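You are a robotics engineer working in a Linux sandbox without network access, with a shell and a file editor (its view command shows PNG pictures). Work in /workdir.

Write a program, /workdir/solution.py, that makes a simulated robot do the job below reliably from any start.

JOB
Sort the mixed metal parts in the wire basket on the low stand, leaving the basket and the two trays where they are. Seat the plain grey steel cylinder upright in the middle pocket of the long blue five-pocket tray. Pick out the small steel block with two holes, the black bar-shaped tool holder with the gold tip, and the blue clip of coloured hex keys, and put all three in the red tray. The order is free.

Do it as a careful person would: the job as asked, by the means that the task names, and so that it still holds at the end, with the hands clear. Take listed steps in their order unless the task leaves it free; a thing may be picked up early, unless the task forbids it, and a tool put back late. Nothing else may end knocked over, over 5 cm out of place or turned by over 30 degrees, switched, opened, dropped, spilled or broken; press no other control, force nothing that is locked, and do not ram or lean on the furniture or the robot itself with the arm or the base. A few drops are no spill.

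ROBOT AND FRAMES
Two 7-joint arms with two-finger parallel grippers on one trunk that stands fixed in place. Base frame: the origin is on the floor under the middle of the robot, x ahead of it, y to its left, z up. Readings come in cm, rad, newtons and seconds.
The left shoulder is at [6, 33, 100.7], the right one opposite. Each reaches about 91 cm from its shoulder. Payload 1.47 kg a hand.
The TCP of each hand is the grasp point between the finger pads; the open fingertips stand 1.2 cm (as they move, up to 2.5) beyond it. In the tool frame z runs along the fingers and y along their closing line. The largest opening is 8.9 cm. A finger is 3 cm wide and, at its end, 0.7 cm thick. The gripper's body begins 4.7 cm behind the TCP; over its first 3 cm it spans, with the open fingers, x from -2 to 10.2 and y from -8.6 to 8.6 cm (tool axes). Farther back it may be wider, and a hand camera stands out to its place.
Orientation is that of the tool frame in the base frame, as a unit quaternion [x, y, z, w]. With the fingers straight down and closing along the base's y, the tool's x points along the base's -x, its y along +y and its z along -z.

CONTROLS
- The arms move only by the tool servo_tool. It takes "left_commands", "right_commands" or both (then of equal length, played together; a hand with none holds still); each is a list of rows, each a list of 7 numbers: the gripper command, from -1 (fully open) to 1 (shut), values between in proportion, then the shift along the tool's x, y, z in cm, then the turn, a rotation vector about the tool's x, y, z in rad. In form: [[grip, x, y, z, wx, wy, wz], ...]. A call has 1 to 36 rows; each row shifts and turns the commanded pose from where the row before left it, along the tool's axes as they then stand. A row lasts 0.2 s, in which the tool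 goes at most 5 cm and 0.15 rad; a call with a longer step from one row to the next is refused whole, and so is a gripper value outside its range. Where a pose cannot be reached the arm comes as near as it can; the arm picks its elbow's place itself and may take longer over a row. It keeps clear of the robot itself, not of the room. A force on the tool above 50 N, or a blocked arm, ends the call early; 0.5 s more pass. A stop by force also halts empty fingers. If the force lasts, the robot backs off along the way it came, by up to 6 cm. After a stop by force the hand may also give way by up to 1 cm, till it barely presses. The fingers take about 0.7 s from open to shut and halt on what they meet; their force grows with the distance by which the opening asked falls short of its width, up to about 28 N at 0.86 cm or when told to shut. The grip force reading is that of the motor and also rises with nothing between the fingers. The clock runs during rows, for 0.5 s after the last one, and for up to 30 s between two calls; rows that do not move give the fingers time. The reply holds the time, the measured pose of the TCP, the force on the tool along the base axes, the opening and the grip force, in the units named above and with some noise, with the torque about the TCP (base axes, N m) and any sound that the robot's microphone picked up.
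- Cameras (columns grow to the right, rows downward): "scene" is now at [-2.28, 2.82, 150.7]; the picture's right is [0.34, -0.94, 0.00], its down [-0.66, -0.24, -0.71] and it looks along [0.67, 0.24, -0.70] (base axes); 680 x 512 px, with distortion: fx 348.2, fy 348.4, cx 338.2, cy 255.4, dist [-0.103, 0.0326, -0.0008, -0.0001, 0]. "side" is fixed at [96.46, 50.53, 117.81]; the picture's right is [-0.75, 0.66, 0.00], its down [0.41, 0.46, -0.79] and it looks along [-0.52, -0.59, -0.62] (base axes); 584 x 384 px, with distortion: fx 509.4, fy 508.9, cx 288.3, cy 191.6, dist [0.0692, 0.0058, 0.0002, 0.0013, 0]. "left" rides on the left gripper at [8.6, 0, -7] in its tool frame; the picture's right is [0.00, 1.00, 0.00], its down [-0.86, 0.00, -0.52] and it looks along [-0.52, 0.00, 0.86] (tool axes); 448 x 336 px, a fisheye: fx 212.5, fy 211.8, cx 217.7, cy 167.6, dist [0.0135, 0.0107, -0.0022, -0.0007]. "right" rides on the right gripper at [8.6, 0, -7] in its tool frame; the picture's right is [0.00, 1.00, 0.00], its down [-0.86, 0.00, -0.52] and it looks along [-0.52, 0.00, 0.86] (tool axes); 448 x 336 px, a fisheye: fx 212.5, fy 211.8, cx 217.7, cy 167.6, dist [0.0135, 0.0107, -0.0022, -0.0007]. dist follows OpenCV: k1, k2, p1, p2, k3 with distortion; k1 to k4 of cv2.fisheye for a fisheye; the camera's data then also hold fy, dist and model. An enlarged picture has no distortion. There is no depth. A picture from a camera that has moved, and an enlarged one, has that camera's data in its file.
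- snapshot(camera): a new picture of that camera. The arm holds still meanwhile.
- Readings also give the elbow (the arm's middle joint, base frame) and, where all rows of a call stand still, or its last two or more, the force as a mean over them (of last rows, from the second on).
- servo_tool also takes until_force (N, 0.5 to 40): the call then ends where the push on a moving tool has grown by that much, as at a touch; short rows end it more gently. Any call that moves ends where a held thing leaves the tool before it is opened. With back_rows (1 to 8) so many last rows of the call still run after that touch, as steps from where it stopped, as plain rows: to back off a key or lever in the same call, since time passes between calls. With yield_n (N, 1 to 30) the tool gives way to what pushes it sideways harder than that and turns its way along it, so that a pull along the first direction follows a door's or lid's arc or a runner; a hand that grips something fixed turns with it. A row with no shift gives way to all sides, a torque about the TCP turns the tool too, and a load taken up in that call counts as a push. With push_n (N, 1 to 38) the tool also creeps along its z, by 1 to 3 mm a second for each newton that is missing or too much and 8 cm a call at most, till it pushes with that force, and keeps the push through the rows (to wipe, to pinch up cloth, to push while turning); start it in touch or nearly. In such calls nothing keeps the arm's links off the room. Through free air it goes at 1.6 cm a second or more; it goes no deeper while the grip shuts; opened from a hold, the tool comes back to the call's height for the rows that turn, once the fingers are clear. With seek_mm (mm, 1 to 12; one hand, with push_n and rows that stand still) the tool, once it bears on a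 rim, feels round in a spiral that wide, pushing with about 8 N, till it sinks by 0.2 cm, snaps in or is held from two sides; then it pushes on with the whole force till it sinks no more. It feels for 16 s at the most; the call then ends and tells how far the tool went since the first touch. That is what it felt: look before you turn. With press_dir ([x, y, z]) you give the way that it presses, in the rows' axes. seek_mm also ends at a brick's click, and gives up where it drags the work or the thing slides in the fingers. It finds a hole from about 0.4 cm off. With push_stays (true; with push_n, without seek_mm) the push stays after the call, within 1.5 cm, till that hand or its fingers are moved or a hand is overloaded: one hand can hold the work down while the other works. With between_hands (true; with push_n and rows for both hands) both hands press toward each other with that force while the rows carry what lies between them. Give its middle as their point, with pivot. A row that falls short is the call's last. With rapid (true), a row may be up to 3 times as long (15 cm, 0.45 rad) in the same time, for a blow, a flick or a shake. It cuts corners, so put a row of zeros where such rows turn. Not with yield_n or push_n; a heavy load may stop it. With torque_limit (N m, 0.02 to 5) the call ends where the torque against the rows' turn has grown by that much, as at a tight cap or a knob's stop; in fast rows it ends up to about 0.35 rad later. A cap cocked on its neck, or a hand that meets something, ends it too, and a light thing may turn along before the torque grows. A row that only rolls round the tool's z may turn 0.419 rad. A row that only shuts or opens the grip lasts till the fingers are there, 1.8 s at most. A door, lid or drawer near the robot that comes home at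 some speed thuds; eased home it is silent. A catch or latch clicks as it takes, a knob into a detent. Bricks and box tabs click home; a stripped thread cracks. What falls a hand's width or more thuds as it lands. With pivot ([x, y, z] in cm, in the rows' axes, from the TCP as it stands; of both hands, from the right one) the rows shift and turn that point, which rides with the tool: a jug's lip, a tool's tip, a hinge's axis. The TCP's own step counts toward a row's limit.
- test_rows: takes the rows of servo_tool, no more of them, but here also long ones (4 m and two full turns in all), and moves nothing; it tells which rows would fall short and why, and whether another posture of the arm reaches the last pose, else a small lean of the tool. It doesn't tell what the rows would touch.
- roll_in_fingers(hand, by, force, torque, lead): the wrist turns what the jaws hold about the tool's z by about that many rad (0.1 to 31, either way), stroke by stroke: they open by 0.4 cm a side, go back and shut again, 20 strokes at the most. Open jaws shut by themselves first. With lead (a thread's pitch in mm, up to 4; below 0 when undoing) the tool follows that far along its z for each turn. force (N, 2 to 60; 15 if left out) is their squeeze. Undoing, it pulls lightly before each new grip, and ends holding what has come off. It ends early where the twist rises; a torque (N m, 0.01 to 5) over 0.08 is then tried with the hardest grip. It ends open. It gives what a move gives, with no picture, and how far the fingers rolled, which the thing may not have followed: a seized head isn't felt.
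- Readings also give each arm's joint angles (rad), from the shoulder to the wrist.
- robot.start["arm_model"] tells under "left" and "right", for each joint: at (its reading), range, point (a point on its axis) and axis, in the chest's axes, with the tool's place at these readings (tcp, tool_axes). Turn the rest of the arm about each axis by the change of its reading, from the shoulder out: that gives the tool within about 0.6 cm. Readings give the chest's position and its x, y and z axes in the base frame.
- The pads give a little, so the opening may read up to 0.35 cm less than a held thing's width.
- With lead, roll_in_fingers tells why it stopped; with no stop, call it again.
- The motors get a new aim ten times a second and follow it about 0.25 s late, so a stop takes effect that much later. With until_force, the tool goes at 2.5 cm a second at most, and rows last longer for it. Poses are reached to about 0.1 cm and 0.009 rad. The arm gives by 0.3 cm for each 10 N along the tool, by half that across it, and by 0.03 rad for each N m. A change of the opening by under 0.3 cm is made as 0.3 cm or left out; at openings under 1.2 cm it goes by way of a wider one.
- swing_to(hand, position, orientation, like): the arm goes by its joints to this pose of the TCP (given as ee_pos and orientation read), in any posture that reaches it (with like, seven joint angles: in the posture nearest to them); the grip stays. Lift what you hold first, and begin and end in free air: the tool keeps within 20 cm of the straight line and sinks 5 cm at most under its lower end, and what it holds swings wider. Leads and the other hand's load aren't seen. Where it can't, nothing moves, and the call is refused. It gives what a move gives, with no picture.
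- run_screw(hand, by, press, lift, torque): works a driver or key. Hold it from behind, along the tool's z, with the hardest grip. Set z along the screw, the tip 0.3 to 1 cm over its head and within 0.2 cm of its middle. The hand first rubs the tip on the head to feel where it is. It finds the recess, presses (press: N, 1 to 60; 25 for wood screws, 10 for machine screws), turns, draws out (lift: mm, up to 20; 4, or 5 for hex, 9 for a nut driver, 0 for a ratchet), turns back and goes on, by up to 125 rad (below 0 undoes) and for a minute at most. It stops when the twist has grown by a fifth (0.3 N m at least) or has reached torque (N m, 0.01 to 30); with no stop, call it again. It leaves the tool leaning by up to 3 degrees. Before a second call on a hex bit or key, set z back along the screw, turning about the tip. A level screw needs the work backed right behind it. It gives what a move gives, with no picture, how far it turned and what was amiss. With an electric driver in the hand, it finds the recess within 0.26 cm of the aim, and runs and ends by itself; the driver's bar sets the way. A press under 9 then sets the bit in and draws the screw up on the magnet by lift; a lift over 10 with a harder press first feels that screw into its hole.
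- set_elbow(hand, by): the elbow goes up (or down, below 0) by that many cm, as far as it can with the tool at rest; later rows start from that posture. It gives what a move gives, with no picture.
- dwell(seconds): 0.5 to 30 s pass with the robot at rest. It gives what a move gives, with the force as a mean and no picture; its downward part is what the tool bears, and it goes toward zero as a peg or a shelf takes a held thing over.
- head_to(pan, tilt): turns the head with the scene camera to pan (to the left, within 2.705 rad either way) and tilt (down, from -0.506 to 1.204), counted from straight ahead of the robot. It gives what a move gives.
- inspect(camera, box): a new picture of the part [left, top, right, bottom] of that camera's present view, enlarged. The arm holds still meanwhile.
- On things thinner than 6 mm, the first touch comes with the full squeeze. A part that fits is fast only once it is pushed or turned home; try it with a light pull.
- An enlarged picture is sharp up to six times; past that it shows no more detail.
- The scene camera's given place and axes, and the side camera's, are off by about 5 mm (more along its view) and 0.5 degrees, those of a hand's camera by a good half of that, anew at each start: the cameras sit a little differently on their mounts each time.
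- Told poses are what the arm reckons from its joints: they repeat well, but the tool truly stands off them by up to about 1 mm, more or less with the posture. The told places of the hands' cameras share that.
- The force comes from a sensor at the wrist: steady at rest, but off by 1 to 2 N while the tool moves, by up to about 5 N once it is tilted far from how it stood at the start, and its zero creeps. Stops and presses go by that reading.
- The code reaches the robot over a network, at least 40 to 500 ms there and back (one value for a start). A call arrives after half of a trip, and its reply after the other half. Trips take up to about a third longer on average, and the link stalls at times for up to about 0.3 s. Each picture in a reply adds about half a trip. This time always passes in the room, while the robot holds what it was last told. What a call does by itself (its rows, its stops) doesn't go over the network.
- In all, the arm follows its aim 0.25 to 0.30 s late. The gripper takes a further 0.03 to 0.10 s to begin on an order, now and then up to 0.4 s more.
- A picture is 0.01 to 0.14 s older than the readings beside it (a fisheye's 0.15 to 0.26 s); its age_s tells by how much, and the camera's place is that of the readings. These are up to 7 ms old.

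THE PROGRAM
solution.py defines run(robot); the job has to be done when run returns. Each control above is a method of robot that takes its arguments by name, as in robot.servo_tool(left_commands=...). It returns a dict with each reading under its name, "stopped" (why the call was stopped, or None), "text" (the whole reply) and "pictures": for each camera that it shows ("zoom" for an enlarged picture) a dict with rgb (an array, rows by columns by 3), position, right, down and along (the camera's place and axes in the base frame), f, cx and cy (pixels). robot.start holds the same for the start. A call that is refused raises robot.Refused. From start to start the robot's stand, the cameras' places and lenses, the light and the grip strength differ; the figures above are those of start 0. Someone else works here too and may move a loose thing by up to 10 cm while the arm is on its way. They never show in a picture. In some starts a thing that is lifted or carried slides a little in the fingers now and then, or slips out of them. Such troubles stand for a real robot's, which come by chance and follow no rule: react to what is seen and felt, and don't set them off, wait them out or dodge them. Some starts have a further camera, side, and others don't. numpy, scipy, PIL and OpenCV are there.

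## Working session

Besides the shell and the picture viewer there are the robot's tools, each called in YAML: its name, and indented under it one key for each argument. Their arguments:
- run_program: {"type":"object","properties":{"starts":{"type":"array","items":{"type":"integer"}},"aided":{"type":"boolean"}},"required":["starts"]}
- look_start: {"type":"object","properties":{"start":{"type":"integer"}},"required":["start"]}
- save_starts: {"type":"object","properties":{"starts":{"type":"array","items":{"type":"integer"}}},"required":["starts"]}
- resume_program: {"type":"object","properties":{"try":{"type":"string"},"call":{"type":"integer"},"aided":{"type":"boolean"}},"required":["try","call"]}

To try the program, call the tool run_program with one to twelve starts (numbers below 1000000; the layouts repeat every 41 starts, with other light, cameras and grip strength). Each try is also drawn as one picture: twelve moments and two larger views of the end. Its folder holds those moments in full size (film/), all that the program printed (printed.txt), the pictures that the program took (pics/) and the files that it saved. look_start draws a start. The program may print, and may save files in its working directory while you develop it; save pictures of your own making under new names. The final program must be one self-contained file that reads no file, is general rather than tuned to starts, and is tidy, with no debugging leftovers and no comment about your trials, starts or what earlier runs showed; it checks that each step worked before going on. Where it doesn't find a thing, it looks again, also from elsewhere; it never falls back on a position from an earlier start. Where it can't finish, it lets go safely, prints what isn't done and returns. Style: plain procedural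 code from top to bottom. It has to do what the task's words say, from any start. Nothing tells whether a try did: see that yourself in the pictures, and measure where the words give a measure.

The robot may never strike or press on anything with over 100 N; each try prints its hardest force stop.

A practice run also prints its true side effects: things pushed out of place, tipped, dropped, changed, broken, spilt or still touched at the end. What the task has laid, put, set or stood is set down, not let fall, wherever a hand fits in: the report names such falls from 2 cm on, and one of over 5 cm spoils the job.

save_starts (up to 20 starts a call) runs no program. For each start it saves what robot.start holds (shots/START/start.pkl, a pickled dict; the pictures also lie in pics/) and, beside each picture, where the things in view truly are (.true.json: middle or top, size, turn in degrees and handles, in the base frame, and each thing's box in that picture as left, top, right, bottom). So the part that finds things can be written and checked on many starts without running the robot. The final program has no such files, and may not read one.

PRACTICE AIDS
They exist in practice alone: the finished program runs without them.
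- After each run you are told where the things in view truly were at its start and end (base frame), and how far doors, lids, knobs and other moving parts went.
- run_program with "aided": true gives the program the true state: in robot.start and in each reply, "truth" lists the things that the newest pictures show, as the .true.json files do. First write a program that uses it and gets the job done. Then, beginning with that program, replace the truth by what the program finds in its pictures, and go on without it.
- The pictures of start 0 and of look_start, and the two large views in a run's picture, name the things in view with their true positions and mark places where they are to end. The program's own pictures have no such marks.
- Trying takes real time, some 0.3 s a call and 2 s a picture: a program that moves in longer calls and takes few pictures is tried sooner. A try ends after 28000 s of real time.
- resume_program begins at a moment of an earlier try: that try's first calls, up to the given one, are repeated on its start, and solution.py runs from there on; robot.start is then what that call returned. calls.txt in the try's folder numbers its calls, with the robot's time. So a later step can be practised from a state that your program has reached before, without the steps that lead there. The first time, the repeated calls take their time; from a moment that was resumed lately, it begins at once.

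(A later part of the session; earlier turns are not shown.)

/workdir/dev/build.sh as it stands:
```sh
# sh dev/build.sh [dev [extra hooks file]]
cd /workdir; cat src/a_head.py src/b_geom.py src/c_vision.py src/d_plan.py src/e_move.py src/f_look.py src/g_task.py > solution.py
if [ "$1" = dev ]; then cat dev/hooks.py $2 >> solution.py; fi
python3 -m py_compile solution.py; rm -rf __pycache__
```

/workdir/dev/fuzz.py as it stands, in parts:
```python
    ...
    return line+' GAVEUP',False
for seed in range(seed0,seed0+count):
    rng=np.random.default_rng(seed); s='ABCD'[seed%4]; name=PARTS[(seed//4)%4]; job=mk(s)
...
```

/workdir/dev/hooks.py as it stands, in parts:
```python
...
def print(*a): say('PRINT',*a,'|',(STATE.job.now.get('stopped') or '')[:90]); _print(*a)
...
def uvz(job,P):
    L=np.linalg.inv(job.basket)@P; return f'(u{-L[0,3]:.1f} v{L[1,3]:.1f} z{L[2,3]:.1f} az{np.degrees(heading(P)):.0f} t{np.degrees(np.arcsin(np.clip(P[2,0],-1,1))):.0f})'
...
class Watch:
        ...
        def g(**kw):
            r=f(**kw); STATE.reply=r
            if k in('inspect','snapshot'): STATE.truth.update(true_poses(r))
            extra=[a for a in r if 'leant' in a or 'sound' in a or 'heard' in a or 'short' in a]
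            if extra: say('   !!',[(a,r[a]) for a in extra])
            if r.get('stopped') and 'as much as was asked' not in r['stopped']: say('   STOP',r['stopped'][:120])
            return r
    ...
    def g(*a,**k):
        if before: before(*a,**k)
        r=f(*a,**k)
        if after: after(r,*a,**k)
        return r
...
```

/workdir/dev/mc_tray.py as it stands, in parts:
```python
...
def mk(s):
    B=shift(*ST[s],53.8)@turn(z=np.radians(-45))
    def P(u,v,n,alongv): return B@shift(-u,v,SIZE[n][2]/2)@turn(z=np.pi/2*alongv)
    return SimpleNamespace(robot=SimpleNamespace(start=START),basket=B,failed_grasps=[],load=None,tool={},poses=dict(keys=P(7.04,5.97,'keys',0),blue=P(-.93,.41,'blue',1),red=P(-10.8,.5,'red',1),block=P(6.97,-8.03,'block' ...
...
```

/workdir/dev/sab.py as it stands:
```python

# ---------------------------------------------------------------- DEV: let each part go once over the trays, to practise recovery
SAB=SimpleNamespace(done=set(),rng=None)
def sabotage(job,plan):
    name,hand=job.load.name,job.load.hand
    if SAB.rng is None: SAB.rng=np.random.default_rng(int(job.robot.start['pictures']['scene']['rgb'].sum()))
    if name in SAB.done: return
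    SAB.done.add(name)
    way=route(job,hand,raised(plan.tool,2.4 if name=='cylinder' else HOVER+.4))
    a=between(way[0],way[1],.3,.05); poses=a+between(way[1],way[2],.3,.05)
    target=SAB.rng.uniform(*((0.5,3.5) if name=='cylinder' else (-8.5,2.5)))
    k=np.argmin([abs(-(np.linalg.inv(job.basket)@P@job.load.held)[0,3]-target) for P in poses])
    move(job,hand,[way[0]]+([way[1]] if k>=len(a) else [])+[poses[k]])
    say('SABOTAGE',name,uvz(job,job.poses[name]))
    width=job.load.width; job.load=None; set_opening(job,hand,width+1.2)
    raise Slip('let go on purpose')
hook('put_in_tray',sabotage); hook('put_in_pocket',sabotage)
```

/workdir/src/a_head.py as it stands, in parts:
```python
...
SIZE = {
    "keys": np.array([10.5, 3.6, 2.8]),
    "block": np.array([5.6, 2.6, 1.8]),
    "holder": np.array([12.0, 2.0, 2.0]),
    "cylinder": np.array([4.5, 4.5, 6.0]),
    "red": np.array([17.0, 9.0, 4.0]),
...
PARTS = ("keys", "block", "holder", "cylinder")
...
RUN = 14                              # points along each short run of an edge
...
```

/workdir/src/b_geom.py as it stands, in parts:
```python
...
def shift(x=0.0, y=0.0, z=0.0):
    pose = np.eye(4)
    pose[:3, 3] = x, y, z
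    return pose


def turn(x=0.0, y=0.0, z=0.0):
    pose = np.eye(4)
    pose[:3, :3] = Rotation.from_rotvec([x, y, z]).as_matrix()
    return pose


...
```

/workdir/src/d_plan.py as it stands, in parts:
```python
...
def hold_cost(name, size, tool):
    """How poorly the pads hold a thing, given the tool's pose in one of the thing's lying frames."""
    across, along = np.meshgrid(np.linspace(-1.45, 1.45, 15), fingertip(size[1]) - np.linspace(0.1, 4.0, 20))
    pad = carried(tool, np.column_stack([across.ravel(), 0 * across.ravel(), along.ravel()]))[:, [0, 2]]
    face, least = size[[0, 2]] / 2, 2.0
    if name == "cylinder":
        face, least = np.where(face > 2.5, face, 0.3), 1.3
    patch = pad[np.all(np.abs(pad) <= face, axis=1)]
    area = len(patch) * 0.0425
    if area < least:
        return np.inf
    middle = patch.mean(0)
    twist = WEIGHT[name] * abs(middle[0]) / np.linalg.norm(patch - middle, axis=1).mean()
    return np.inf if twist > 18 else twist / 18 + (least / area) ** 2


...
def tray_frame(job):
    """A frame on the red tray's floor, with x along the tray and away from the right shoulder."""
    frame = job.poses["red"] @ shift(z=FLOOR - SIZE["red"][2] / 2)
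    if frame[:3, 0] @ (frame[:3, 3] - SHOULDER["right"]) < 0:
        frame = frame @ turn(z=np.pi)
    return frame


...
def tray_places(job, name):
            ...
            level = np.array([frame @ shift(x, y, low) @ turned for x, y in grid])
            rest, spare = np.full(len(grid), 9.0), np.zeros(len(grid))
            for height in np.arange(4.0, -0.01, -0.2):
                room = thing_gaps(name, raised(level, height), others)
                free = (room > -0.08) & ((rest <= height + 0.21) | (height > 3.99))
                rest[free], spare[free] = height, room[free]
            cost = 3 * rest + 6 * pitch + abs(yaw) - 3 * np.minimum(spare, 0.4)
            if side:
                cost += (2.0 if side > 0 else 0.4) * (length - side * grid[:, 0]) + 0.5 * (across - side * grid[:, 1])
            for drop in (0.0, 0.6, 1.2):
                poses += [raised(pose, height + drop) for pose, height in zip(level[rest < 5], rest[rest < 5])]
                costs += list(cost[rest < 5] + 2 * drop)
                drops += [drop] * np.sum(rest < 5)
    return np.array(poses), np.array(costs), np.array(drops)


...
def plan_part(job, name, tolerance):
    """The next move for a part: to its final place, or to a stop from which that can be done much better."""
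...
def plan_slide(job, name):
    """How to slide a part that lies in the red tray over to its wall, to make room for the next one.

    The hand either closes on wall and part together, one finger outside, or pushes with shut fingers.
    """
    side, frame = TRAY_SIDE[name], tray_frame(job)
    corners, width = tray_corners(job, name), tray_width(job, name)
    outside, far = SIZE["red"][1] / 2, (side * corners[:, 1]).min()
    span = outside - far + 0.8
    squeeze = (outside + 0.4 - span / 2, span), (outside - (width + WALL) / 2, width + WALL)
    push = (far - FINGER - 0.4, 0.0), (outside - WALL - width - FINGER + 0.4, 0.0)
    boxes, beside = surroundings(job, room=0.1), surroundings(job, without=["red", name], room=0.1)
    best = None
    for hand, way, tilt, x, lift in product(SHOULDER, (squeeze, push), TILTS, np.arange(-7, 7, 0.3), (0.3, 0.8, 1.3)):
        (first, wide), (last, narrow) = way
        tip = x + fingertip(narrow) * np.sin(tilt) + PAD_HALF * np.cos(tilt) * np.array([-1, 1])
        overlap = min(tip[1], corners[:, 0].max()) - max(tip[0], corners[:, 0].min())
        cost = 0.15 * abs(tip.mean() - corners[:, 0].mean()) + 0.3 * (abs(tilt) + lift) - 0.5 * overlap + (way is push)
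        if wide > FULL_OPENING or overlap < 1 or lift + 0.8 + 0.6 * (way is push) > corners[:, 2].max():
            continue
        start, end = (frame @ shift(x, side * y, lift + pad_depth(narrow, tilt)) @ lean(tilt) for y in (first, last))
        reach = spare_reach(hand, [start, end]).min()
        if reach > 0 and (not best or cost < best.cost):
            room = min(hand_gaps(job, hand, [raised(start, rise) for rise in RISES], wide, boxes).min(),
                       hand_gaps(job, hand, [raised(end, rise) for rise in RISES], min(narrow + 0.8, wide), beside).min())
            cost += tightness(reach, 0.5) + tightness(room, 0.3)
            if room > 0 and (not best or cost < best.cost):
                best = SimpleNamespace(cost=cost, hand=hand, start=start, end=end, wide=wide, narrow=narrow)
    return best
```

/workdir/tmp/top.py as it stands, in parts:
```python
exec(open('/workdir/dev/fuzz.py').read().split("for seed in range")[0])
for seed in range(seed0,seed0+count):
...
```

```bash
cd /workdir; export OMP_NUM_THREADS=1; python3 - <<'EOF'
import re
p='src/d_plan.py'; s=open(p).read()
s=s.replace("""                cost += (2.0 if side > 0 else 0.4) * (length - side * grid[:, 0]) + 0.5 * (across - side * grid[:, 1])
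""","""                cost += (2.0 if side > 0 else 0.4) * (length - side * grid[:, 0]) + 0.5 * (across - side * grid[:, 1])
                cost += 8 * max(-side * yaw, 0)
""")
s=s.replace("""        cost = 0.15 * abs(tip.mean() - corners[:, 0].mean()) + 0.3 * (abs(tilt) + lift) - 0.5 * overlap + (way is push)
""","""        cost = 0.15 * abs(tip.mean() - corners[:, 0].mean()) + 0.3 * abs(tilt) + lift - 0.5 * overlap + (way is push)
""")
s=s.replace("np.arange(-7, 7, 0.3), (0.3, 0.8, 1.3)","np.arange(-7, 7, 0.2), (0.3, 0.8, 1.3)")
open(p,'w').write(s)
EOF
cat > dev/beside.py <<'EOF'
"""parts that came down right beside the blue tray"""
exec(open('/workdir/dev/fuzz.py').read().split("for seed in range")[0])
for seed in range(seed0,seed0+count):
    rng=np.random.default_rng(seed); s='ABCD'[seed%4]; name=PARTS[(seed//4)%4]; job=mk(s); F=tray_frame(job)
    for n in PARTS[:PARTS.index(name)]: job.poses[n]=F@{'keys':shift(2.6,2.4,1.4),'block':shift(-4.85,-2.9,.9),'holder':shift(-2,-.5,1)}[n]
    yaw=np.radians(rng.choice([0,rng.uniform(-12,12)])); gap=rng.choice([0,rng.uniform(0,1)]); w=SIZE[name][1]/2*np.cos(yaw)+SIZE[name][0]/2*abs(np.sin(yaw))*(name!='cylinder')
    v={'keys':4.5,'block':-5,'holder':-1,'cylinder':3}[name]+rng.uniform(-2,2)
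    P=job.basket@shift(-(-.93+2.7+gap+w),v,SIZE[name][2]/2)@turn(z=np.pi/2+yaw)
    job.poses[name]=P; t0=time.time(); head=f'{seed} {s} {name} gap {gap:.1f} yaw {np.degrees(yaw):.0f}'
    try:
        pair,stops=plan_part(job,name,.7); g=pair.grasp; L=np.linalg.inv(P)@g.tool
        line=f"{pair.hand} {'final' if stops is None else 'relay'} {g.cost:.1f} w{g.width} roll {np.degrees(np.arcsin(g.tool[2,1])):.0f} "+uvz(job,g.tool)
    except Trouble as e: line='NOWAY'
    print(head,line,'%.0fs'%(time.time()-t0),flush=True)
EOF
python3 dev/beside.py 0 24 > tmp/o1.txt & python3 dev/beside.py 24 24 > tmp/o2.txt; wait; cat tmp/o1.txt tmp/o2.txt | sort -k3,3 -k5,5n
```

```text
20 A block gap 0.0 yaw 0 left relay 1.6 w5.6 roll 0 (u3.8 v-4.9 z2.5 az-45 t0) 3s
22 C block gap 0.0 yaw -3 left relay 1.9 w5.6 roll 0 (u4.3 v-4.3 z2.7 az-48 t8) 3s
36 A block gap 0.0 yaw 0 left relay 1.6 w5.6 roll 0 (u3.8 v-5.4 z2.5 az-45 t0) 3s
38 C block gap 0.0 yaw 0 left relay 1.9 w5.6 roll 0 (u4.2 v-4.5 z2.7 az-45 t8) 2s
6 C block gap 0.0 yaw 1 left relay 1.9 w5.6 roll 0 (u4.2 v-5.5 z2.7 az-44 t8) 2s
23 D block gap 0.1 yaw 0 right relay 1.5 w5.6 roll 0 (u3.7 v-6.5 z2.5 az135 t0) 2s
37 B block gap 0.1 yaw 5 right relay 1.8 w5.6 roll 0 (u4.3 v-4.3 z2.7 az140 t-10) 2s
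39 D block gap 0.1 yaw 0 right relay 1.5 w5.6 roll 0 (u3.7 v-5.8 z2.5 az135 t0) 2s
5 B block gap 0.5 yaw 0 right relay 1.4 w5.6 roll 0 (u3.7 v-5.9 z2.5 az135 t0) 2s
21 B block gap 0.7 yaw 0 right relay 1.4 w5.6 roll 0 (u3.7 v-6.6 z2.5 az-45 t0) 2s
7 D block gap 0.8 yaw 3 left relay 1.4 w5.6 roll 0 (u3.9 v-6.1 z2.5 az-42 t0) 2s
4 A block gap 1.0 yaw 11 left relay 1.4 w5.6 roll 0 (u4.4 v-6.7 z2.5 az-34 t0) 3s
14 C cylinder gap 0.0 yaw 8 left final 0.6 w4.5 roll 0 (u4.0 v4.4 z5.2 az-30 t27) 2s
30 C cylinder gap 0.0 yaw -6 left final 0.6 w4.5 roll 0 (u4.0 v3.4 z5.2 az-45 t27) 2s
31 D cylinder gap 0.0 yaw 0 left final 0.5 w4.5 roll 0 (u4.0 v2.9 z5.1 az-45 t15) 2s
44 A cylinder gap 0.0 yaw -9 left final 0.4 w4.5 roll 0 (u4.0 v4.9 z4.8 az30 t0) 2s
46 C cylinder gap 0.0 yaw 0 left final 0.5 w4.5 roll 0 (u4.0 v3.5 z5.2 az-45 t27) 2s
12 A cylinder gap 0.2 yaw -6 left final 0.4 w4.5 roll 0 (u4.2 v1.7 z4.8 az45 t0) 2s
15 D cylinder gap 0.3 yaw 5 right final 0.5 w4.5 roll 0 (u4.4 v-0.0 z5.0 az45 t8) 2s
29 B cylinder gap 0.5 yaw -11 right final 0.6 w4.5 roll 0 (u4.5 v2.1 z5.2 az30 t27) 2s
47 D cylinder gap 0.5 yaw 6 right final 0.6 w4.5 roll 0 (u4.5 v0.2 z5.0 az45 t8) 2s
13 B cylinder gap 0.8 yaw 9 right final 0.6 w4.5 roll 0 (u4.8 v2.0 z5.2 az15 t27) 2s
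28 A cylinder gap 0.8 yaw 0 left final 0.3 w4.5 roll 0 (u4.8 v1.1 z4.8 az-45 t0) 2s
45 B cylinder gap 0.8 yaw 2 right final 0.5 w4.5 roll 0 (u4.8 v4.2 z5.2 az45 t27) 2s
10 C holder gap 0.0 yaw 0 left relay 1.9 w2.0 roll -23 (u3.7 v-2.6 z4.0 az-135 t0) 7s
11 D holder gap 0.0 yaw -9 left relay 1.7 w2.0 roll 11 (u4.3 v-3.8 z3.9 az38 t8) 7s
24 A holder gap 0.0 yaw -4 left relay 1.9 w2.0 roll -23 (u4.1 v-0.7 z4.0 az-139 t0) 11s
25 B holder gap 0.0 yaw -8 right relay 1.9 w2.0 roll 11 (u4.4 v-3.2 z3.9 az38 t8) 6s
26 C holder gap 0.0 yaw -0 left relay 1.9 w2.0 roll -23 (u3.7 v-0.3 z4.0 az-135 t0) 7s
27 D holder gap 0.0 yaw 0 left relay 1.9 w2.0 roll -23 (u3.7 v-1.5 z4.0 az-135 t0) 9s
42 C holder gap 0.0 yaw 7 left relay 1.9 w2.0 roll -23 (u4.3 v-0.5 z4.0 az-128 t0) 7s
43 D holder gap 0.0 yaw 0 left relay 1.9 w2.0 roll -23 (u3.7 v0.6 z4.0 az-135 t0) 9s
9 B holder gap 0.0 yaw 9 left relay 1.9 w2.0 roll -23 (u4.6 v0.2 z4.0 az-126 t0) 7s
41 B holder gap 0.1 yaw 11 right relay 2.1 w2.0 roll 11 (u4.7 v1.2 z4.1 az59 t15) 6s
8 A holder gap 0.3 yaw 0 left relay 1.9 w2.0 roll -23 (u4.0 v0.4 z4.0 az-135 t0) 10s
40 A holder gap 0.9 yaw 0 left relay 1.9 w2.0 roll -23 (u4.6 v-2.6 z4.0 az-135 t0) 11s
0 A keys gap 0.0 yaw 3 left relay 1.0 w3.6 roll -11 (u4.2 v2.4 z3.8 az-132 t0) 6s
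16 A keys gap 0.0 yaw 2 left relay 1.0 w3.6 roll -11 (u4.1 v3.7 z3.8 az-133 t0) 5s
17 B keys gap 0.0 yaw 0 right relay 1.2 w3.6 roll 11 (u4.0 v3.3 z4.2 az50 t23) 4s
2 C keys gap 0.0 yaw 0 left relay 1.0 w3.6 roll -11 (u3.9 v2.7 z3.8 az-135 t0) 4s
3 D keys gap 0.0 yaw 0 left relay 1.0 w3.6 roll -11 (u3.9 v4.7 z3.8 az-135 t0) 5s
35 D keys gap 0.0 yaw -4 left relay 1.0 w3.6 roll -11 (u4.3 v6.2 z3.8 az-139 t0) 4s
1 B keys gap 0.1 yaw 0 right relay 1.3 w3.6 roll 11 (u4.2 v5.6 z4.3 az53 t34) 4s
34 C keys gap 0.2 yaw 0 left relay 1.0 w3.6 roll -11 (u4.2 v5.0 z4.1 az-133 t-10) 4s
18 C keys gap 0.3 yaw 0 left relay 1.0 w3.6 roll -11 (u4.2 v2.7 z3.8 az-135 t0) 4s
19 D keys gap 0.3 yaw 0 left relay 1.0 w3.6 roll -11 (u4.2 v2.6 z3.8 az-135 t0) 5s
32 A keys gap 0.4 yaw -8 right final 1.0 w3.6 roll 0 (u5.3 v-0.4 z4.1 az37 t15) 3s
33 B keys gap 0.9 yaw 0 right relay 1.1 w3.6 roll 11 (u4.9 v2.9 z4.2 az49 t19) 4s
```

```bash
cd /workdir; sed -e "s/target=SAB.rng.uniform.*/target=1.77+SIZE[name][1]\/2+SAB.rng.uniform(-0.5,0.5)/" dev/sab.py > dev/sab2.py; grep target= dev/sab2.py; sh dev/build.sh dev dev/sab2.py
```

```text
    target=1.77+SIZE[name][1]/2+SAB.rng.uniform(-0.5,0.5)
```

run_program:
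  starts: [41,42,43,44,47,51]
  aided: true

```text
start 41: the program ran to its end; ended at 1180 s after 489 calls; force stops 0; side effects: none; picture: runs/023_start41/film.png
truly, at the start (base frame, cm): steel blank middle [60.6, 20.7, 56.8], turned 135.0 degrees; blue tray third pocket top [67.9, 2.7, 54.2], turned -135.0 degrees; spare chuck jaw middle [56.4, 2.3, 54.7], turned 135.0 degrees; reject tray middle [75.0, -4.2, 55.8], turned -135.0 degrees; turning tool holder middle [55.0, 13.7, 55.0], turned 135.0 degrees; hex key set middle [66.2, 12.3, 55.2], turned 135.0 degrees; bright parts basket middle [67.0, 3.1, 64.1], turned 135.0 degrees; pocket tray middle [67.9, 2.7, 54.6], turned -135.0 degrees; stand mat middle [64.7, 9.9, 52.7], its own corners [[102.7, 5.3, 53.1], [62.6, 44.7, 48.4], [29.8, 11.5, 47.6], [69.1, -27.8, 53.1]], 96% lying open
truly, at the end (base frame, cm): steel blank middle [70.4, 0.9, 57.2], turned 150.0 degrees; blue tray third pocket top [70.4, 1.0, 54.2], turned -133.0 degrees; spare chuck jaw middle [72.8, -8.6, 57.1], turned 137.0 degrees; reject tray middle [75.3, -4.4, 55.8], turned -133.0 degrees; turning tool holder middle [74.8, -6.1, 55.4], turned 137.0 degrees; hex key set middle [75.5, -0.7, 55.6], turned 47.0 degrees
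Trouble: let go on purpose
Trouble: let go on purpose
Trouble: the steel block has slid in the fingers
Trouble: the steel block has slid in the fingers
Trouble: the steel block has slid in the fingers
Trouble: the steel block has slid in the fingers
Trouble: the steel block has slid in the fingers
Trouble: let go on purpose
Trouble: let go on purpose
All four parts are in their places.

start 42: the program ran to its end; ended at 976 s after 425 calls; force stops 0; side effects: none; picture: runs/023_start42/film.png
truly, at the start (base frame, cm): steel blank middle [67.7, 13.7, 56.8], turned 135.0 degrees; blue tray third pocket top [75.0, -4.3, 54.2], turned -135.0 degrees; spare chuck jaw middle [63.4, -4.7, 54.7], turned 135.0 degrees; reject tray middle [82.0, -11.3, 55.8], turned -135.0 degrees; turning tool holder middle [62.1, 6.7, 55.0], turned 135.0 degrees; hex key set middle [73.3, 5.2, 55.2], turned 135.0 degrees; bright parts basket middle [74.0, -4.0, 64.1], turned 135.0 degrees; pocket tray middle [75.0, -4.3, 54.6], turned -135.0 degrees; stand mat middle [71.8, 2.9, 52.7], its own corners [[109.8, -1.8, 53.1], [69.7, 37.7, 48.4], [36.8, 4.4, 47.6], [76.1, -34.9, 53.1]], 96% lying open
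truly, at the end (base frame, cm): steel blank middle [76.2, -5.9, 57.2], turned 85.0 degrees; blue tray third pocket top [76.2, -5.9, 54.2], turned -140.0 degrees; spare chuck jaw middle [81.3, -16.6, 55.1], turned 136.0 degrees; reject tray middle [82.2, -11.5, 55.8], turned -134.0 degrees; turning tool holder middle [81.3, -13.1, 55.4], turned 132.0 degrees; hex key set middle [82.3, -8.0, 55.6], turned -134.0 degrees
Trouble: let go on purpose
Trouble: the steel block has slipped from the fingers
Trouble: the fingers did not close on the steel block as they should
Trouble: the steel block has slipped from the fingers
Trouble: let go on purpose
Trouble: let go on purpose
All four parts are in their places.

start 43: the program ran to its end; ended at 3473 s after 1171 calls; force stops 0; side effects: none; picture: runs/023_start43/film.png
truly, at the start (base frame, cm): steel blank middle [67.7, 20.7, 56.8], turned 135.0 degrees; blue tray third pocket top [75.0, 2.7, 54.2], turned -135.0 degrees; spare chuck jaw middle [63.4, 2.3, 54.7], turned 135.0 degrees; reject tray middle [82.0, -4.2, 55.8], turned -135.0 degrees; turning tool holder middle [62.1, 13.7, 55.0], turned 135.0 degrees; hex key set middle [73.3, 12.3, 55.2], turned 135.0 degrees; stand mat middle [71.8, 9.9, 52.7], its own corners [[109.8, 5.3, 53.1], [69.7, 44.7, 48.4], [36.8, 11.5, 47.6], [76.1, -27.8, 53.1]], 96% lying open; bright parts basket middle [74.0, 3.1, 64.1], turned 135.0 degrees; pocket tray middle [75.0, 2.7, 54.6], turned -135.0 degrees
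truly, at the end (base frame, cm): steel blank middle [70.0, 12.1, 56.1], turned 54.0 degrees; blue tray third pocket top [76.4, 0.8, 54.2], turned -131.0 degrees; spare chuck jaw middle [67.5, 0.3, 56.6], turned 6.0 degrees; reject tray middle [82.1, -4.5, 55.8], turned -134.0 degrees; turning tool holder middle [80.6, -4.3, 55.4], turned 132.0 degrees; hex key set middle [83.4, -2.5, 57.8], turned -134.0 degrees
Trouble: the hex key clip has slipped from the fingers
Trouble: let go on purpose
Trouble: the hex key clip has slid in the fingers
Trouble: the hex key clip has slid in the fingers
Trouble: the hex key clip has slid in the fingers
Trouble: let go on purpose
Trouble: the right wrist would come too near the basket
Trouble: the fingers did not close on the steel block as they should
Trouble: the steel block is not where it was
Trouble: let go on purpose
Trouble: the steel block is not where it was
Trouble: the steel cylinder has slid in the fingers
Trouble: let go on purpose
Trouble: the left wrist would come too near the basket
Trouble: the left wrist would come too near the basket
Trouble: the left wrist would come too near the basket
Trouble: the steel block is not where it was
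Trouble: the steel block is not where it was
Trouble: the steel block is not where it was
Trouble: the steel block is not where it was
Trouble: the left wrist would come too near the basket
Trouble: the steel block is not where it was
Trouble: the steel block is not where it was
Trouble: there is no way to move the steel cylinder
Trouble: there is no way to move the steel cylinder
Trouble: there is no way to move the steel cylinder
Trouble: the left wrist would come too near the basket
Trouble: there is no way to move the steel cylinder
Not in place: steel block, steel cylinder

start 44: the program ran to its end; ended at 794 s after 379 calls; force stops 0; side effects: none; picture: runs/023_start44/film.png
truly, at the start (base frame, cm): steel blank middle [64.1, 17.2, 56.8], turned 135.0 degrees; blue tray third pocket top [71.5, -0.8, 54.2], turned -135.0 degrees; spare chuck jaw middle [59.9, -1.2, 54.7], turned 135.0 degrees; reject tray middle [78.5, -7.8, 55.8], turned -135.0 degrees; turning tool holder middle [58.6, 10.2, 55.0], turned 135.0 degrees; hex key set middle [69.8, 8.7, 55.2], turned 135.0 degrees; bright parts basket middle [70.5, -0.5, 64.1], turned 135.0 degrees; pocket tray middle [71.5, -0.8, 54.6], turned -135.0 degrees; stand mat middle [68.3, 6.4, 52.7], its own corners [[106.3, 1.7, 53.1], [66.1, 41.2, 48.4], [33.3, 7.9, 47.6], [72.6, -31.3, 53.1]], 96% lying open
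truly, at the end (base frame, cm): steel blank middle [72.0, -1.9, 57.2], turned 139.0 degrees; blue tray third pocket top [72.0, -1.7, 54.2], turned -135.0 degrees; spare chuck jaw middle [77.2, -13.1, 55.1], turned 135.0 degrees; reject tray middle [78.5, -7.7, 55.8], turned -135.0 degrees; turning tool holder middle [77.6, -9.2, 55.2], turned -49.0 degrees; hex key set middle [78.9, -4.0, 55.6], turned -135.0 degrees
Trouble: let go on purpose
Trouble: let go on purpose
Trouble: let go on purpose
Trouble: let go on purpose
All four parts are in their places.

start 47: the program ran to its end; ended at 2046 s after 840 calls; force stops 0; side effects: feed tray was pushed out of place; reject tray was pushed out of place; picture: runs/023_start47/film.png
truly, at the start (base frame, cm): steel blank middle [67.7, 20.7, 56.8], turned 135.0 degrees; blue tray third pocket top [75.0, 2.7, 54.2], turned -135.0 degrees; spare chuck jaw middle [63.4, 2.3, 54.7], turned 135.0 degrees; reject tray middle [82.0, -4.2, 55.8], turned -135.0 degrees; turning tool holder middle [62.1, 13.7, 55.0], turned 135.0 degrees; hex key set middle [73.3, 12.3, 55.2], turned 135.0 degrees; bright parts basket middle [74.0, 3.1, 64.1], turned 135.0 degrees; pocket tray middle [75.0, 2.7, 54.6], turned -135.0 degrees
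truly, at the end (base frame, cm): steel blank middle [82.8, -3.8, 57.2], turned 147.0 degrees; blue tray third pocket top [82.9, -3.9, 54.2], turned -118.0 degrees; spare chuck jaw middle [88.6, -12.7, 55.1], turned 154.0 degrees; reject tray middle [89.0, -7.7, 55.8], turned -118.0 degrees; turning tool holder middle [79.4, -2.3, 55.0], turned 154.0 degrees; hex key set middle [88.1, -4.3, 55.6], turned -118.0 degrees
Trouble: let go on purpose
Trouble: let go on purpose
Trouble: let go on purpose
Trouble: the fingers did not close on the tool holder as they should
Trouble: the fingers did not close on the tool holder as they should
Trouble: the fingers did not close on the tool holder as they should
Trouble: the fingers did not close on the tool holder as they should
Trouble: let go on purpose
Trouble: the fingers did not close on the tool holder as they should
Trouble: the tool holder has slid in the fingers
Trouble: the fingers did not close on the tool holder as they should
Trouble: the fingers did not close on the tool holder as they should
Trouble: the tool holder has slid in the fingers
Trouble: the tool holder has slid in the fingers
Not in place: tool holder

start 51: the program ran to its end; ended at 1868 s after 759 calls; force stops 0; side effects: feed tray was pushed out of place; picture: runs/023_start51/film.png
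truly, at the start (base frame, cm): steel blank middle [67.7, 20.7, 56.8], turned 135.0 degrees; blue tray third pocket top [75.0, 2.7, 54.2], turned -135.0 degrees; spare chuck jaw middle [63.4, 2.3, 54.7], turned 135.0 degrees; reject tray middle [82.0, -4.2, 55.8], turned -135.0 degrees; turning tool holder middle [62.1, 13.7, 55.0], turned 135.0 degrees; hex key set middle [73.3, 12.3, 55.2], turned 135.0 degrees; bright parts basket middle [74.0, 3.1, 64.1], turned 135.0 degrees; pocket tray middle [75.0, 2.7, 54.6], turned -135.0 degrees; stand mat middle [71.8, 9.9, 52.7], its own corners [[109.8, 5.3, 53.1], [69.7, 44.7, 48.4], [36.8, 11.5, 47.6], [76.1, -27.8, 53.1]], 96% lying open
truly, at the end (base frame, cm): steel blank middle [79.7, -1.4, 57.2], turned 117.0 degrees; blue tray third pocket top [79.8, -1.4, 54.2], turned -118.0 degrees; spare chuck jaw middle [68.8, -6.8, 54.7], turned 134.0 degrees; reject tray middle [85.9, -5.3, 55.8], turned -118.0 degrees; turning tool holder middle [84.3, -6.4, 55.3], turned 144.0 degrees; hex key set middle [86.4, -2.9, 57.9], turned -123.0 degrees
Trouble: let go on purpose
Trouble: the hex key clip has slid in the fingers
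Trouble: the hex key clip has slid in the fingers
Trouble: the hex key clip has slid in the fingers
Trouble: the hex key clip has slid in the fingers
Trouble: let go on purpose
Trouble: the fingers did not close on the steel block as they should
Trouble: the fingers did not close on the steel block as they should
Trouble: the fingers did not close on the steel block as they should
Trouble: the fingers did not close on the steel block as they should
Trouble: let go on purpose
Trouble: the left hand was stopped on its way
Trouble: the left hand was stopped on its way
Trouble: let go on purpose
Trouble: the fingers did not close on the steel block as they should
Trouble: the fingers did not close on the steel block as they should
Trouble: the fingers did not close on the steel block as they should
Trouble: the fingers did not close on the steel block as they should
Trouble: the fingers did not close on the steel block as they should
Not in place: steel block
```

```bash
cd /workdir; cat > dev/n.sh <<'EOF'
# sh dev/n.sh RUN FROM TO : notes between two times, short
awk -v a=${2:-0} -v b=${3:-99999} '$1>=a && $1<=b' /workdir/runs/$1/notes.txt | grep -vE "remeasure.*(red|blue) True|mount|basket \[|floor 5" | sed -E -e 's/cyl\(u1[67][^)]*\) //' -e 's/hol\(u1[56][^)]*\) //' -e 's/blo\(u(6.9|7.0|7.1) v-(8|7.9)[^)]*\)//' -e 's/ \| stopped.*//' -e 's/\| [a-z]{3} [0-9.]+ e[0-9.]+ ?//g' -e 's/(blu|red)\(([^ ]+ [^ ]+) z[^ ]+ ([^ ]+) t-?0\)/\1(\2 \3)/g' -e 's/ +/ /g' | grep -vE "views 4 *$" | cut -c1-200
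EOF
sh dev/n.sh 023_start47 130 1500
```

```text
 130.6 blu(u-0.8 v0.4 az45) red(u-10.7 v0.5 az45) key(u8.3 v6.2 z1.4 az-135 t0) 
 130.6 PLAN keys right final cost 1.43 pick (u8.3 v0.4 z3.7 az45 t35) place (u-10.2 v-2.8 z4.1 az45 t35) drop 0.0 2s
 150.4 remeasure #24 keys True 0.65 **[-1.03 -1.16 0. ] a0 t0/0
 156.8 load #25 keys shift 0.04 swing 0 e0.09
 159.6 SABOTAGE keys (u3.4 v5.4 z8.7 az-135 t-0)
 161.0 PRINT Trouble: let go on purpose | 
 179.5 survey #29 views 4 | key 0.53 **[0.19 0.05 0. ] a-0 t0/180 
 179.5 blu(u-1.2 v0.2 az45) red(u-10.7 v0.5 az45) key(u7.9 v5.2 z1.4 az32 t0) 
 179.5 PLAN keys right final cost 1.44 pick (u9.2 v-0.5 z3.7 az32 t35) place (u-10.2 v-2.8 z4.1 az45 t35) drop 0.0 2s
 198.7 remeasure #30 keys True 0.49 **[-1.11 -0.76 0. ] a-0 t0/180
 204.9 load #31 keys shift 0.07 swing 0 **[-0. -0.02 0.05] a-0 t0/180
 216.3 load #33 keys shift 0.04 swing 0 **[ 0.1 0.06 -0.04] a0 t0/180
 216.3 aim cost -0.96 of 2.12 (u-10.1 v-3.0 z4.1 az45 t35) drop 0.0
 223.6 lower 0.03
 235.3 survey #37 views 4 | key 0.52 **[0.2 0.04 0. ] a0 t0/180 
 235.3 blu(u-1.2 v0.2 az45) red(u-10.7 v0.5 az45) key[2.5 0.5 1.4]0 
 235.3 SLIDE keys ('right', '(u-9.2 v-2.9 z3.6 az45 t35)', '6.6>3.9')
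 256.0 remeasure #38 keys True 0.48 **[1.26 1.22 0. ] a0 t0/180
 275.2 survey #42 views 4 | key 0.50 **[ 0.19 -0.05 0. ] a-1 t0/180 
 275.2 blu(u-1.2 v0.2 az45) red(u-10.7 v0.4 az44) key[2.7 1.7 1.4]0 
 275.2 SLIDE keys ('right', '(u-8.8 v-2.7 z3.6 az44 t35)', '6.1>3.9')
 293.7 remeasure #43 keys True 0.50 **[0.99 0.67 0. ] a-0 t0/180
 312.3 survey #47 views 4 | key 0.50 **[ 0.2 -0.08 0. ] a0 t0/180 
 312.3 blu(u-1.2 v0.1 az45) red(u-10.6 v0.3 az44) key[2.8 1.9 1.4]0 
 312.3 SLIDE keys ('right', '(u-8.5 v-2.4 z3.6 az44 t35)', '5.7>3.9')
 331.2 remeasure #48 keys True 0.44 **[-0.89 -0.84 0. ] a0 t0/180
 367.5 survey #56 views 8 | key 0.48 **[0.17 0.01 0. ] a-0 t0/180 
 367.5 blu(u-1.2 v0.1 az45) red(u-10.5 v0.3 az44) key[2.6 2.4 1.4]0 
 367.5 PLAN block left relay cost 0.54 pick (u7.1 v-7.8 z3.3 az45 t0) place (u7.0 v-4.3 z3.3 az45 t0) drop 0.0 2s
 401.5 remeasure #57 block True 0.49 **[1.79 1.65 0. ] a-1 t0/0
 407.6 load #58 block shift 0.05 swing 0 e0.07
 411.9 load #59 block shift 0.08 swing 0 e0.09
 411.9 aim cost 0.11 of inf (u7.0 v-4.4 z3.3 az45 t-0) drop 0.0
 419.1 lower 0.06
 437.9 survey #63 views 4 | key 0.53 **[0.26 0.02 0. ] a-0 t0/180 
 437.9 blu(u-1.2 v0.2 az45) red(u-10.6 v0.4 az44) key[2.7 2.4 1.4]0 blo(u6.8 v-4.5 z0.9 az45 t0)
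 437.9 PLAN block right final cost 0.43 pick (u6.8 v-5.1 z3.3 az45 t27) place (u-11.4 v-5.3 z3.7 az39 t27) drop 0.0 1s
 456.7 remeasure #64 block True 0.42 **[-1.69 -1.51 0. ] a-3 t0/0
 462.9 load #65 block shift 0.03 swing 0 e0.12
 465.2 SABOTAGE block (u2.8 v-4.7 z7.1 az43 t-0)
 466.6 PRINT Trouble: let go on purpose | 
 486.7 survey #69 views 4 | key 0.45 **[0.22 0.05 0. ] a-0 t0/180 
 486.7 blu(u-1.9 v0.2 az46) red(u-10.6 v0.4 az44) key[2.6 2.4 1.4]0 blo(u4.3 v-3.9 z0.9 az29 t0)
 486.7 PLAN block right final cost 0.49 pick (u4.5 v-4.9 z3.3 az29 t27) place (u-11.4 v-5.2 z3.7 az39 t27) drop 0.0 1s
 506.9 remeasure #70 block True 0.42 **[2.09 1.1 0. ] a-2 t0/0
 513.0 load #71 block shift 0.01 swing 0 e0.09
 523.0 remeasure #73 keys True 0.37 **[-1. -0.95 0. ] a-1 t0/180
 523.0 load #73 block shift 0.03 swing 0 e0.05
 523.0 aim cost -0.92 of 2.05 (u-11.2 v-5.3 z3.7 az39 t27) drop 0.0
 530.3 lower -0.01
 542.2 survey #77 views 4 | key 0.49 **[ 0.21 -0.02 0. ] a-1 t0/180 
 542.2 blu(u-1.9 v0.2 az46) red(u-10.6 v0.3 az44) key[2.6 2.4 1.4]0 blo[-4.5 -1.1 0.9]0
 542.2 SLIDE block ('right', '(u-8.2 v-5.2 z3.6 az44 t27)', '0.0>0.0')
 560.6 remeasure #78 keys True 0.46 **[-0.95 -0.97 0. ] a-1 t0/180
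 560.6 remeasure #78 block True 0.44 **[-1.68 -1.43 0. ] a-1 t0/0
 583.2 survey #82 views 4 | key 0.48 **[ 0.18 -0. 0. ] a-0 t0/180 
 583.2 blu(u-1.8 v0.2 az46) red(u-10.8 v0.3 az45) key[2.7 2.4 1.4]0 blo[-4.3 -2.8 0.9]-0
 583.2 PLAN holder left relay cost 0.49 pick (u16.2 v-0.8 z3.4 az-135 t0) place (u11.5 v1.7 z3.4 az-135 t0) drop 0.0 6s
 614.6 remeasure #83 holder True 0.67 **[ 0.98 1.02 -0.05] a1 t0/0
 620.6 load #84 holder shift 0.01 swing 0 e0.09
 626.6 load #85 holder shift 0.07 swing 0 e0.06
 626.6 aim cost 0.16 of inf (u11.5 v1.7 z3.3 az-135 t0) drop 0.0
 633.6 lower 0.03
 653.7 survey #89 views 4 | key 0.48 **[ 0.2 -0.02 0. ] a-0 t0/180 
 653.7 blu(u-1.9 v0.2 az46) red(u-10.8 v0.3 az45) key[2.6 2.4 1.4]0 hol(u11.4 v1.6 z1.0 az45 t0) blo[-4.3 -2.8 0.9]-0
 653.7 PLAN holder right final cost 3.25 pick (u11.3 v-2.6 z3.3 az45 t35) place (u-11.3 v-5.2 z5.4 az45 t25) drop 0.0 5s
 678.1 remeasure #90 holder True 0.72 **[-0.72 -0.89 -0.05] a0 t0/0
 684.4 load #91 holder shift 0.01 swing 0 e0.04
 687.0 SABOTAGE holder (u3.1 v0.4 z8.7 az45 t-4)
 688.4 PRINT Trouble: let go on purpose | 
 707.0 survey #95 views 4 | key 0.47 **[ 0.18 -0.03 0. ] a-0 t0/180 
 707.0 blu(u-1.9 v0.2 az46) red(u-10.8 v0.3 az45) key[2.6 2.4 1.4]0 hol(u2.9 v0.2 z1.0 az46 t0) blo[-4.3 -2.8 0.9]0
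 707.0 PLAN holder left relay cost 2.13 pick (u3.8 v-0.0 z4.0 az-134 t0) place (u7.0 v1.3 z3.4 az-135 t0) drop 0.0 6s
 738.1 remeasure #96 holder True 0.48 **[-0.46 -0.54 -0.05] a-0 t0/0
 744.8 PRINT Trouble: the fingers did not close on the tool holder as they should | 
 766.1 survey #100 views 4 | key 0.48 **[ 0.22 -0.01 0. ] a-0 t0/180 
 766.1 blu(u-1.9 v0.2 az46) red(u-10.8 v0.3 az45) key[2.7 2.4 1.4]0 hol(u2.0 v0.2 z1.0 az46 t0) blo[-4.3 -2.8 0.9]0
 766.1 PLAN holder left relay cost 2.41 pick (u3.0 v-0.0 z4.2 az-130 t-9) place (u5.5 v1.3 z3.6 az-135 t-10) drop 0.0 6s
 795.8 remeasure #101 holder True 0.52 **[-0.34 -0.4 -0.05] a0 t0/0
 802.2 PRINT Trouble: the fingers did not close on the tool holder as they should | 
 823.1 survey #105 views 4 | key 0.46 **[ 0.27 -0.06 0. ] a0 t0/180 
 823.1 blu(u-3.9 v0.3 az47) red(u-11.1 v0.2 az46) key[2.7 2.4 1.4]0 hol(u-0.2 v0.2 z1.0 az47 t0) blo[-4.3 -2.8 0.9]0
 823.1 SLIDE block None
 840.1 survey #109 views 4 | key 0.47 **[ 0.26 -0.03 0. ] a0 t0/180 
 840.1 blu(u-3.9 v0.3 az47) red(u-11.1 v0.2 az46) key[2.7 2.4 1.4]0 hol(u-0.2 v0.2 z1.0 az47 t0) blo[-4.3 -2.8 0.9]0
 840.1 PLAN holder left relay cost 2.22 pick (u0.7 v-0.0 z4.0 az-133 t0) place (u7.0 v1.3 z3.4 az-135 t0) drop 0.0 6s
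 870.9 remeasure #110 holder True 0.39 **[-0.9 -0.67 -0.05] a-2 t0/0
 877.4 PRINT Trouble: the fingers did not close on the tool holder as they should | 
 942.8 survey #122 views 12 | key 0.42 **[0.11 0.01 0. ] a0 t0/180 
 942.8 blu(u-4.9 v0.4 az46) red(u-12.2 v0.3 az46) key[2.6 2.4 1.4]0 hol(u-1.1 v0.4 z1.0 az47 t0) blo[-4.3 -2.7 0.9]0
 942.8 SLIDE block None
1021.7 survey #134 views 12 | key 0.42 **[0.12 0.03 0. ] a0 t0/180 
1021.7 blu(u-4.9 v0.4 az46) red(u-12.2 v0.4 az46) key[2.6 2.4 1.4]-0 hol(u-1.1 v0.4 z1.0 az47 t0) blo[-4.3 -2.7 0.9]0
1021.7 PLAN holder left relay cost 2.50 pick (u-0.1 v0.2 z4.2 az-129 t-9) place (u5.5 v1.3 z3.6 az-135 t-10) drop 0.0 7s
1068.4 remeasure #135 holder True 0.51 **[-0.4 -0.47 -0.05] a-0 t0/0
1074.9 PRINT Trouble: the fingers did not close on the tool holder as they should | 
1138.1 survey #147 views 12 | key 0.44 **[ 0.18 -0.04 0. ] a-0 t0/180 
1138.1 blu(u-5.9 v0.5 az47) red(u-13.1 v0.4 az47) key[2.6 2.4 1.4]0 hol(u-2.2 v0.5 z1.0 az47 t0) blo[-4.4 -2.5 0.9]-0
1138.1 PLAN cylinder left relay cost 0.70 pick (u17.1 v8.0 z4.8 az-45 t0) place (u14.5 v4.5 z4.8 az-11 t-0) drop 0.0 5s
1182.7 remeasure #148 cylinder True 0.81 e0.00
1189.3 load #149 cylinder shift 0.07 swing 0 e0.09
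1193.8 load #150 cylinder shift 0.00 swing 0 e0.09
1193.8 aim cost 0.25 of inf (u14.4 v4.6 z4.7 az-11 t-0) drop 0.0
1200.6 lower 0.01
1264.3 survey #162 views 12 | key 0.43 **[ 0.18 -0.09 0. ] a-0 t0/180 
1264.3 blu(u-5.9 v0.4 az47) red(u-13.1 v0.4 az47) cyl(u14.4 v4.6 z3.0 az-41 t0) key[2.6 2.4 1.4]0 hol(u-2.3 v0.5 z1.0 az47 t0) blo[-4.4 -2.5 0.9]0
1264.3 PLAN cylinder left final cost 1.07 pick (u14.4 v3.4 z5.2 az45 t35) place (u-4.8 v-0.0 z5.6 az-24 t35) drop 0.0 2s
1309.2 remeasure #163 cylinder True 0.30 **[ 1.37 -0.97 0. ] a0 t0/0
1315.6 load #164 cylinder shift 0.08 swing 0 e0.13
1318.8 SABOTAGE cylinder (u3.4 v2.6 z9.9 az-78 t-0)
1320.2 PRINT Trouble: let go on purpose | 
1383.5 survey #176 views 12 | key 0.44 **[ 0.17 -0.01 0. ] a-0 t0/180 
1383.5 blu(u-5.9 v0.4 az47) red(u-13.1 v0.4 az47) cyl(u3.2 v2.4 z3.0 az-37 t0) key[2.6 2.4 1.4]-0 hol(u-2.2 v0.5 z1.0 az47 t-0) blo[-4.4 -2.5 0.9]0
1383.5 PLAN cylinder left final cost 1.01 pick (u4.4 v2.1 z5.2 az-30 t35) place (u-4.8 v0.1 z5.6 az-28 t35) drop 0.0 1s
1424.7 remeasure #177 cylinder True 0.71 e0.06
1431.8 load #178 cylinder shift 0.05 swing 0 e0.04
1437.2 load #180 cylinder shift 0.02 swing 0 e0.09
1437.2 aim cost 0.01 of 3.00 (u-4.8 v0.0 z5.7 az-28 t35) drop 0.0
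1442.4 lower -0.01
```

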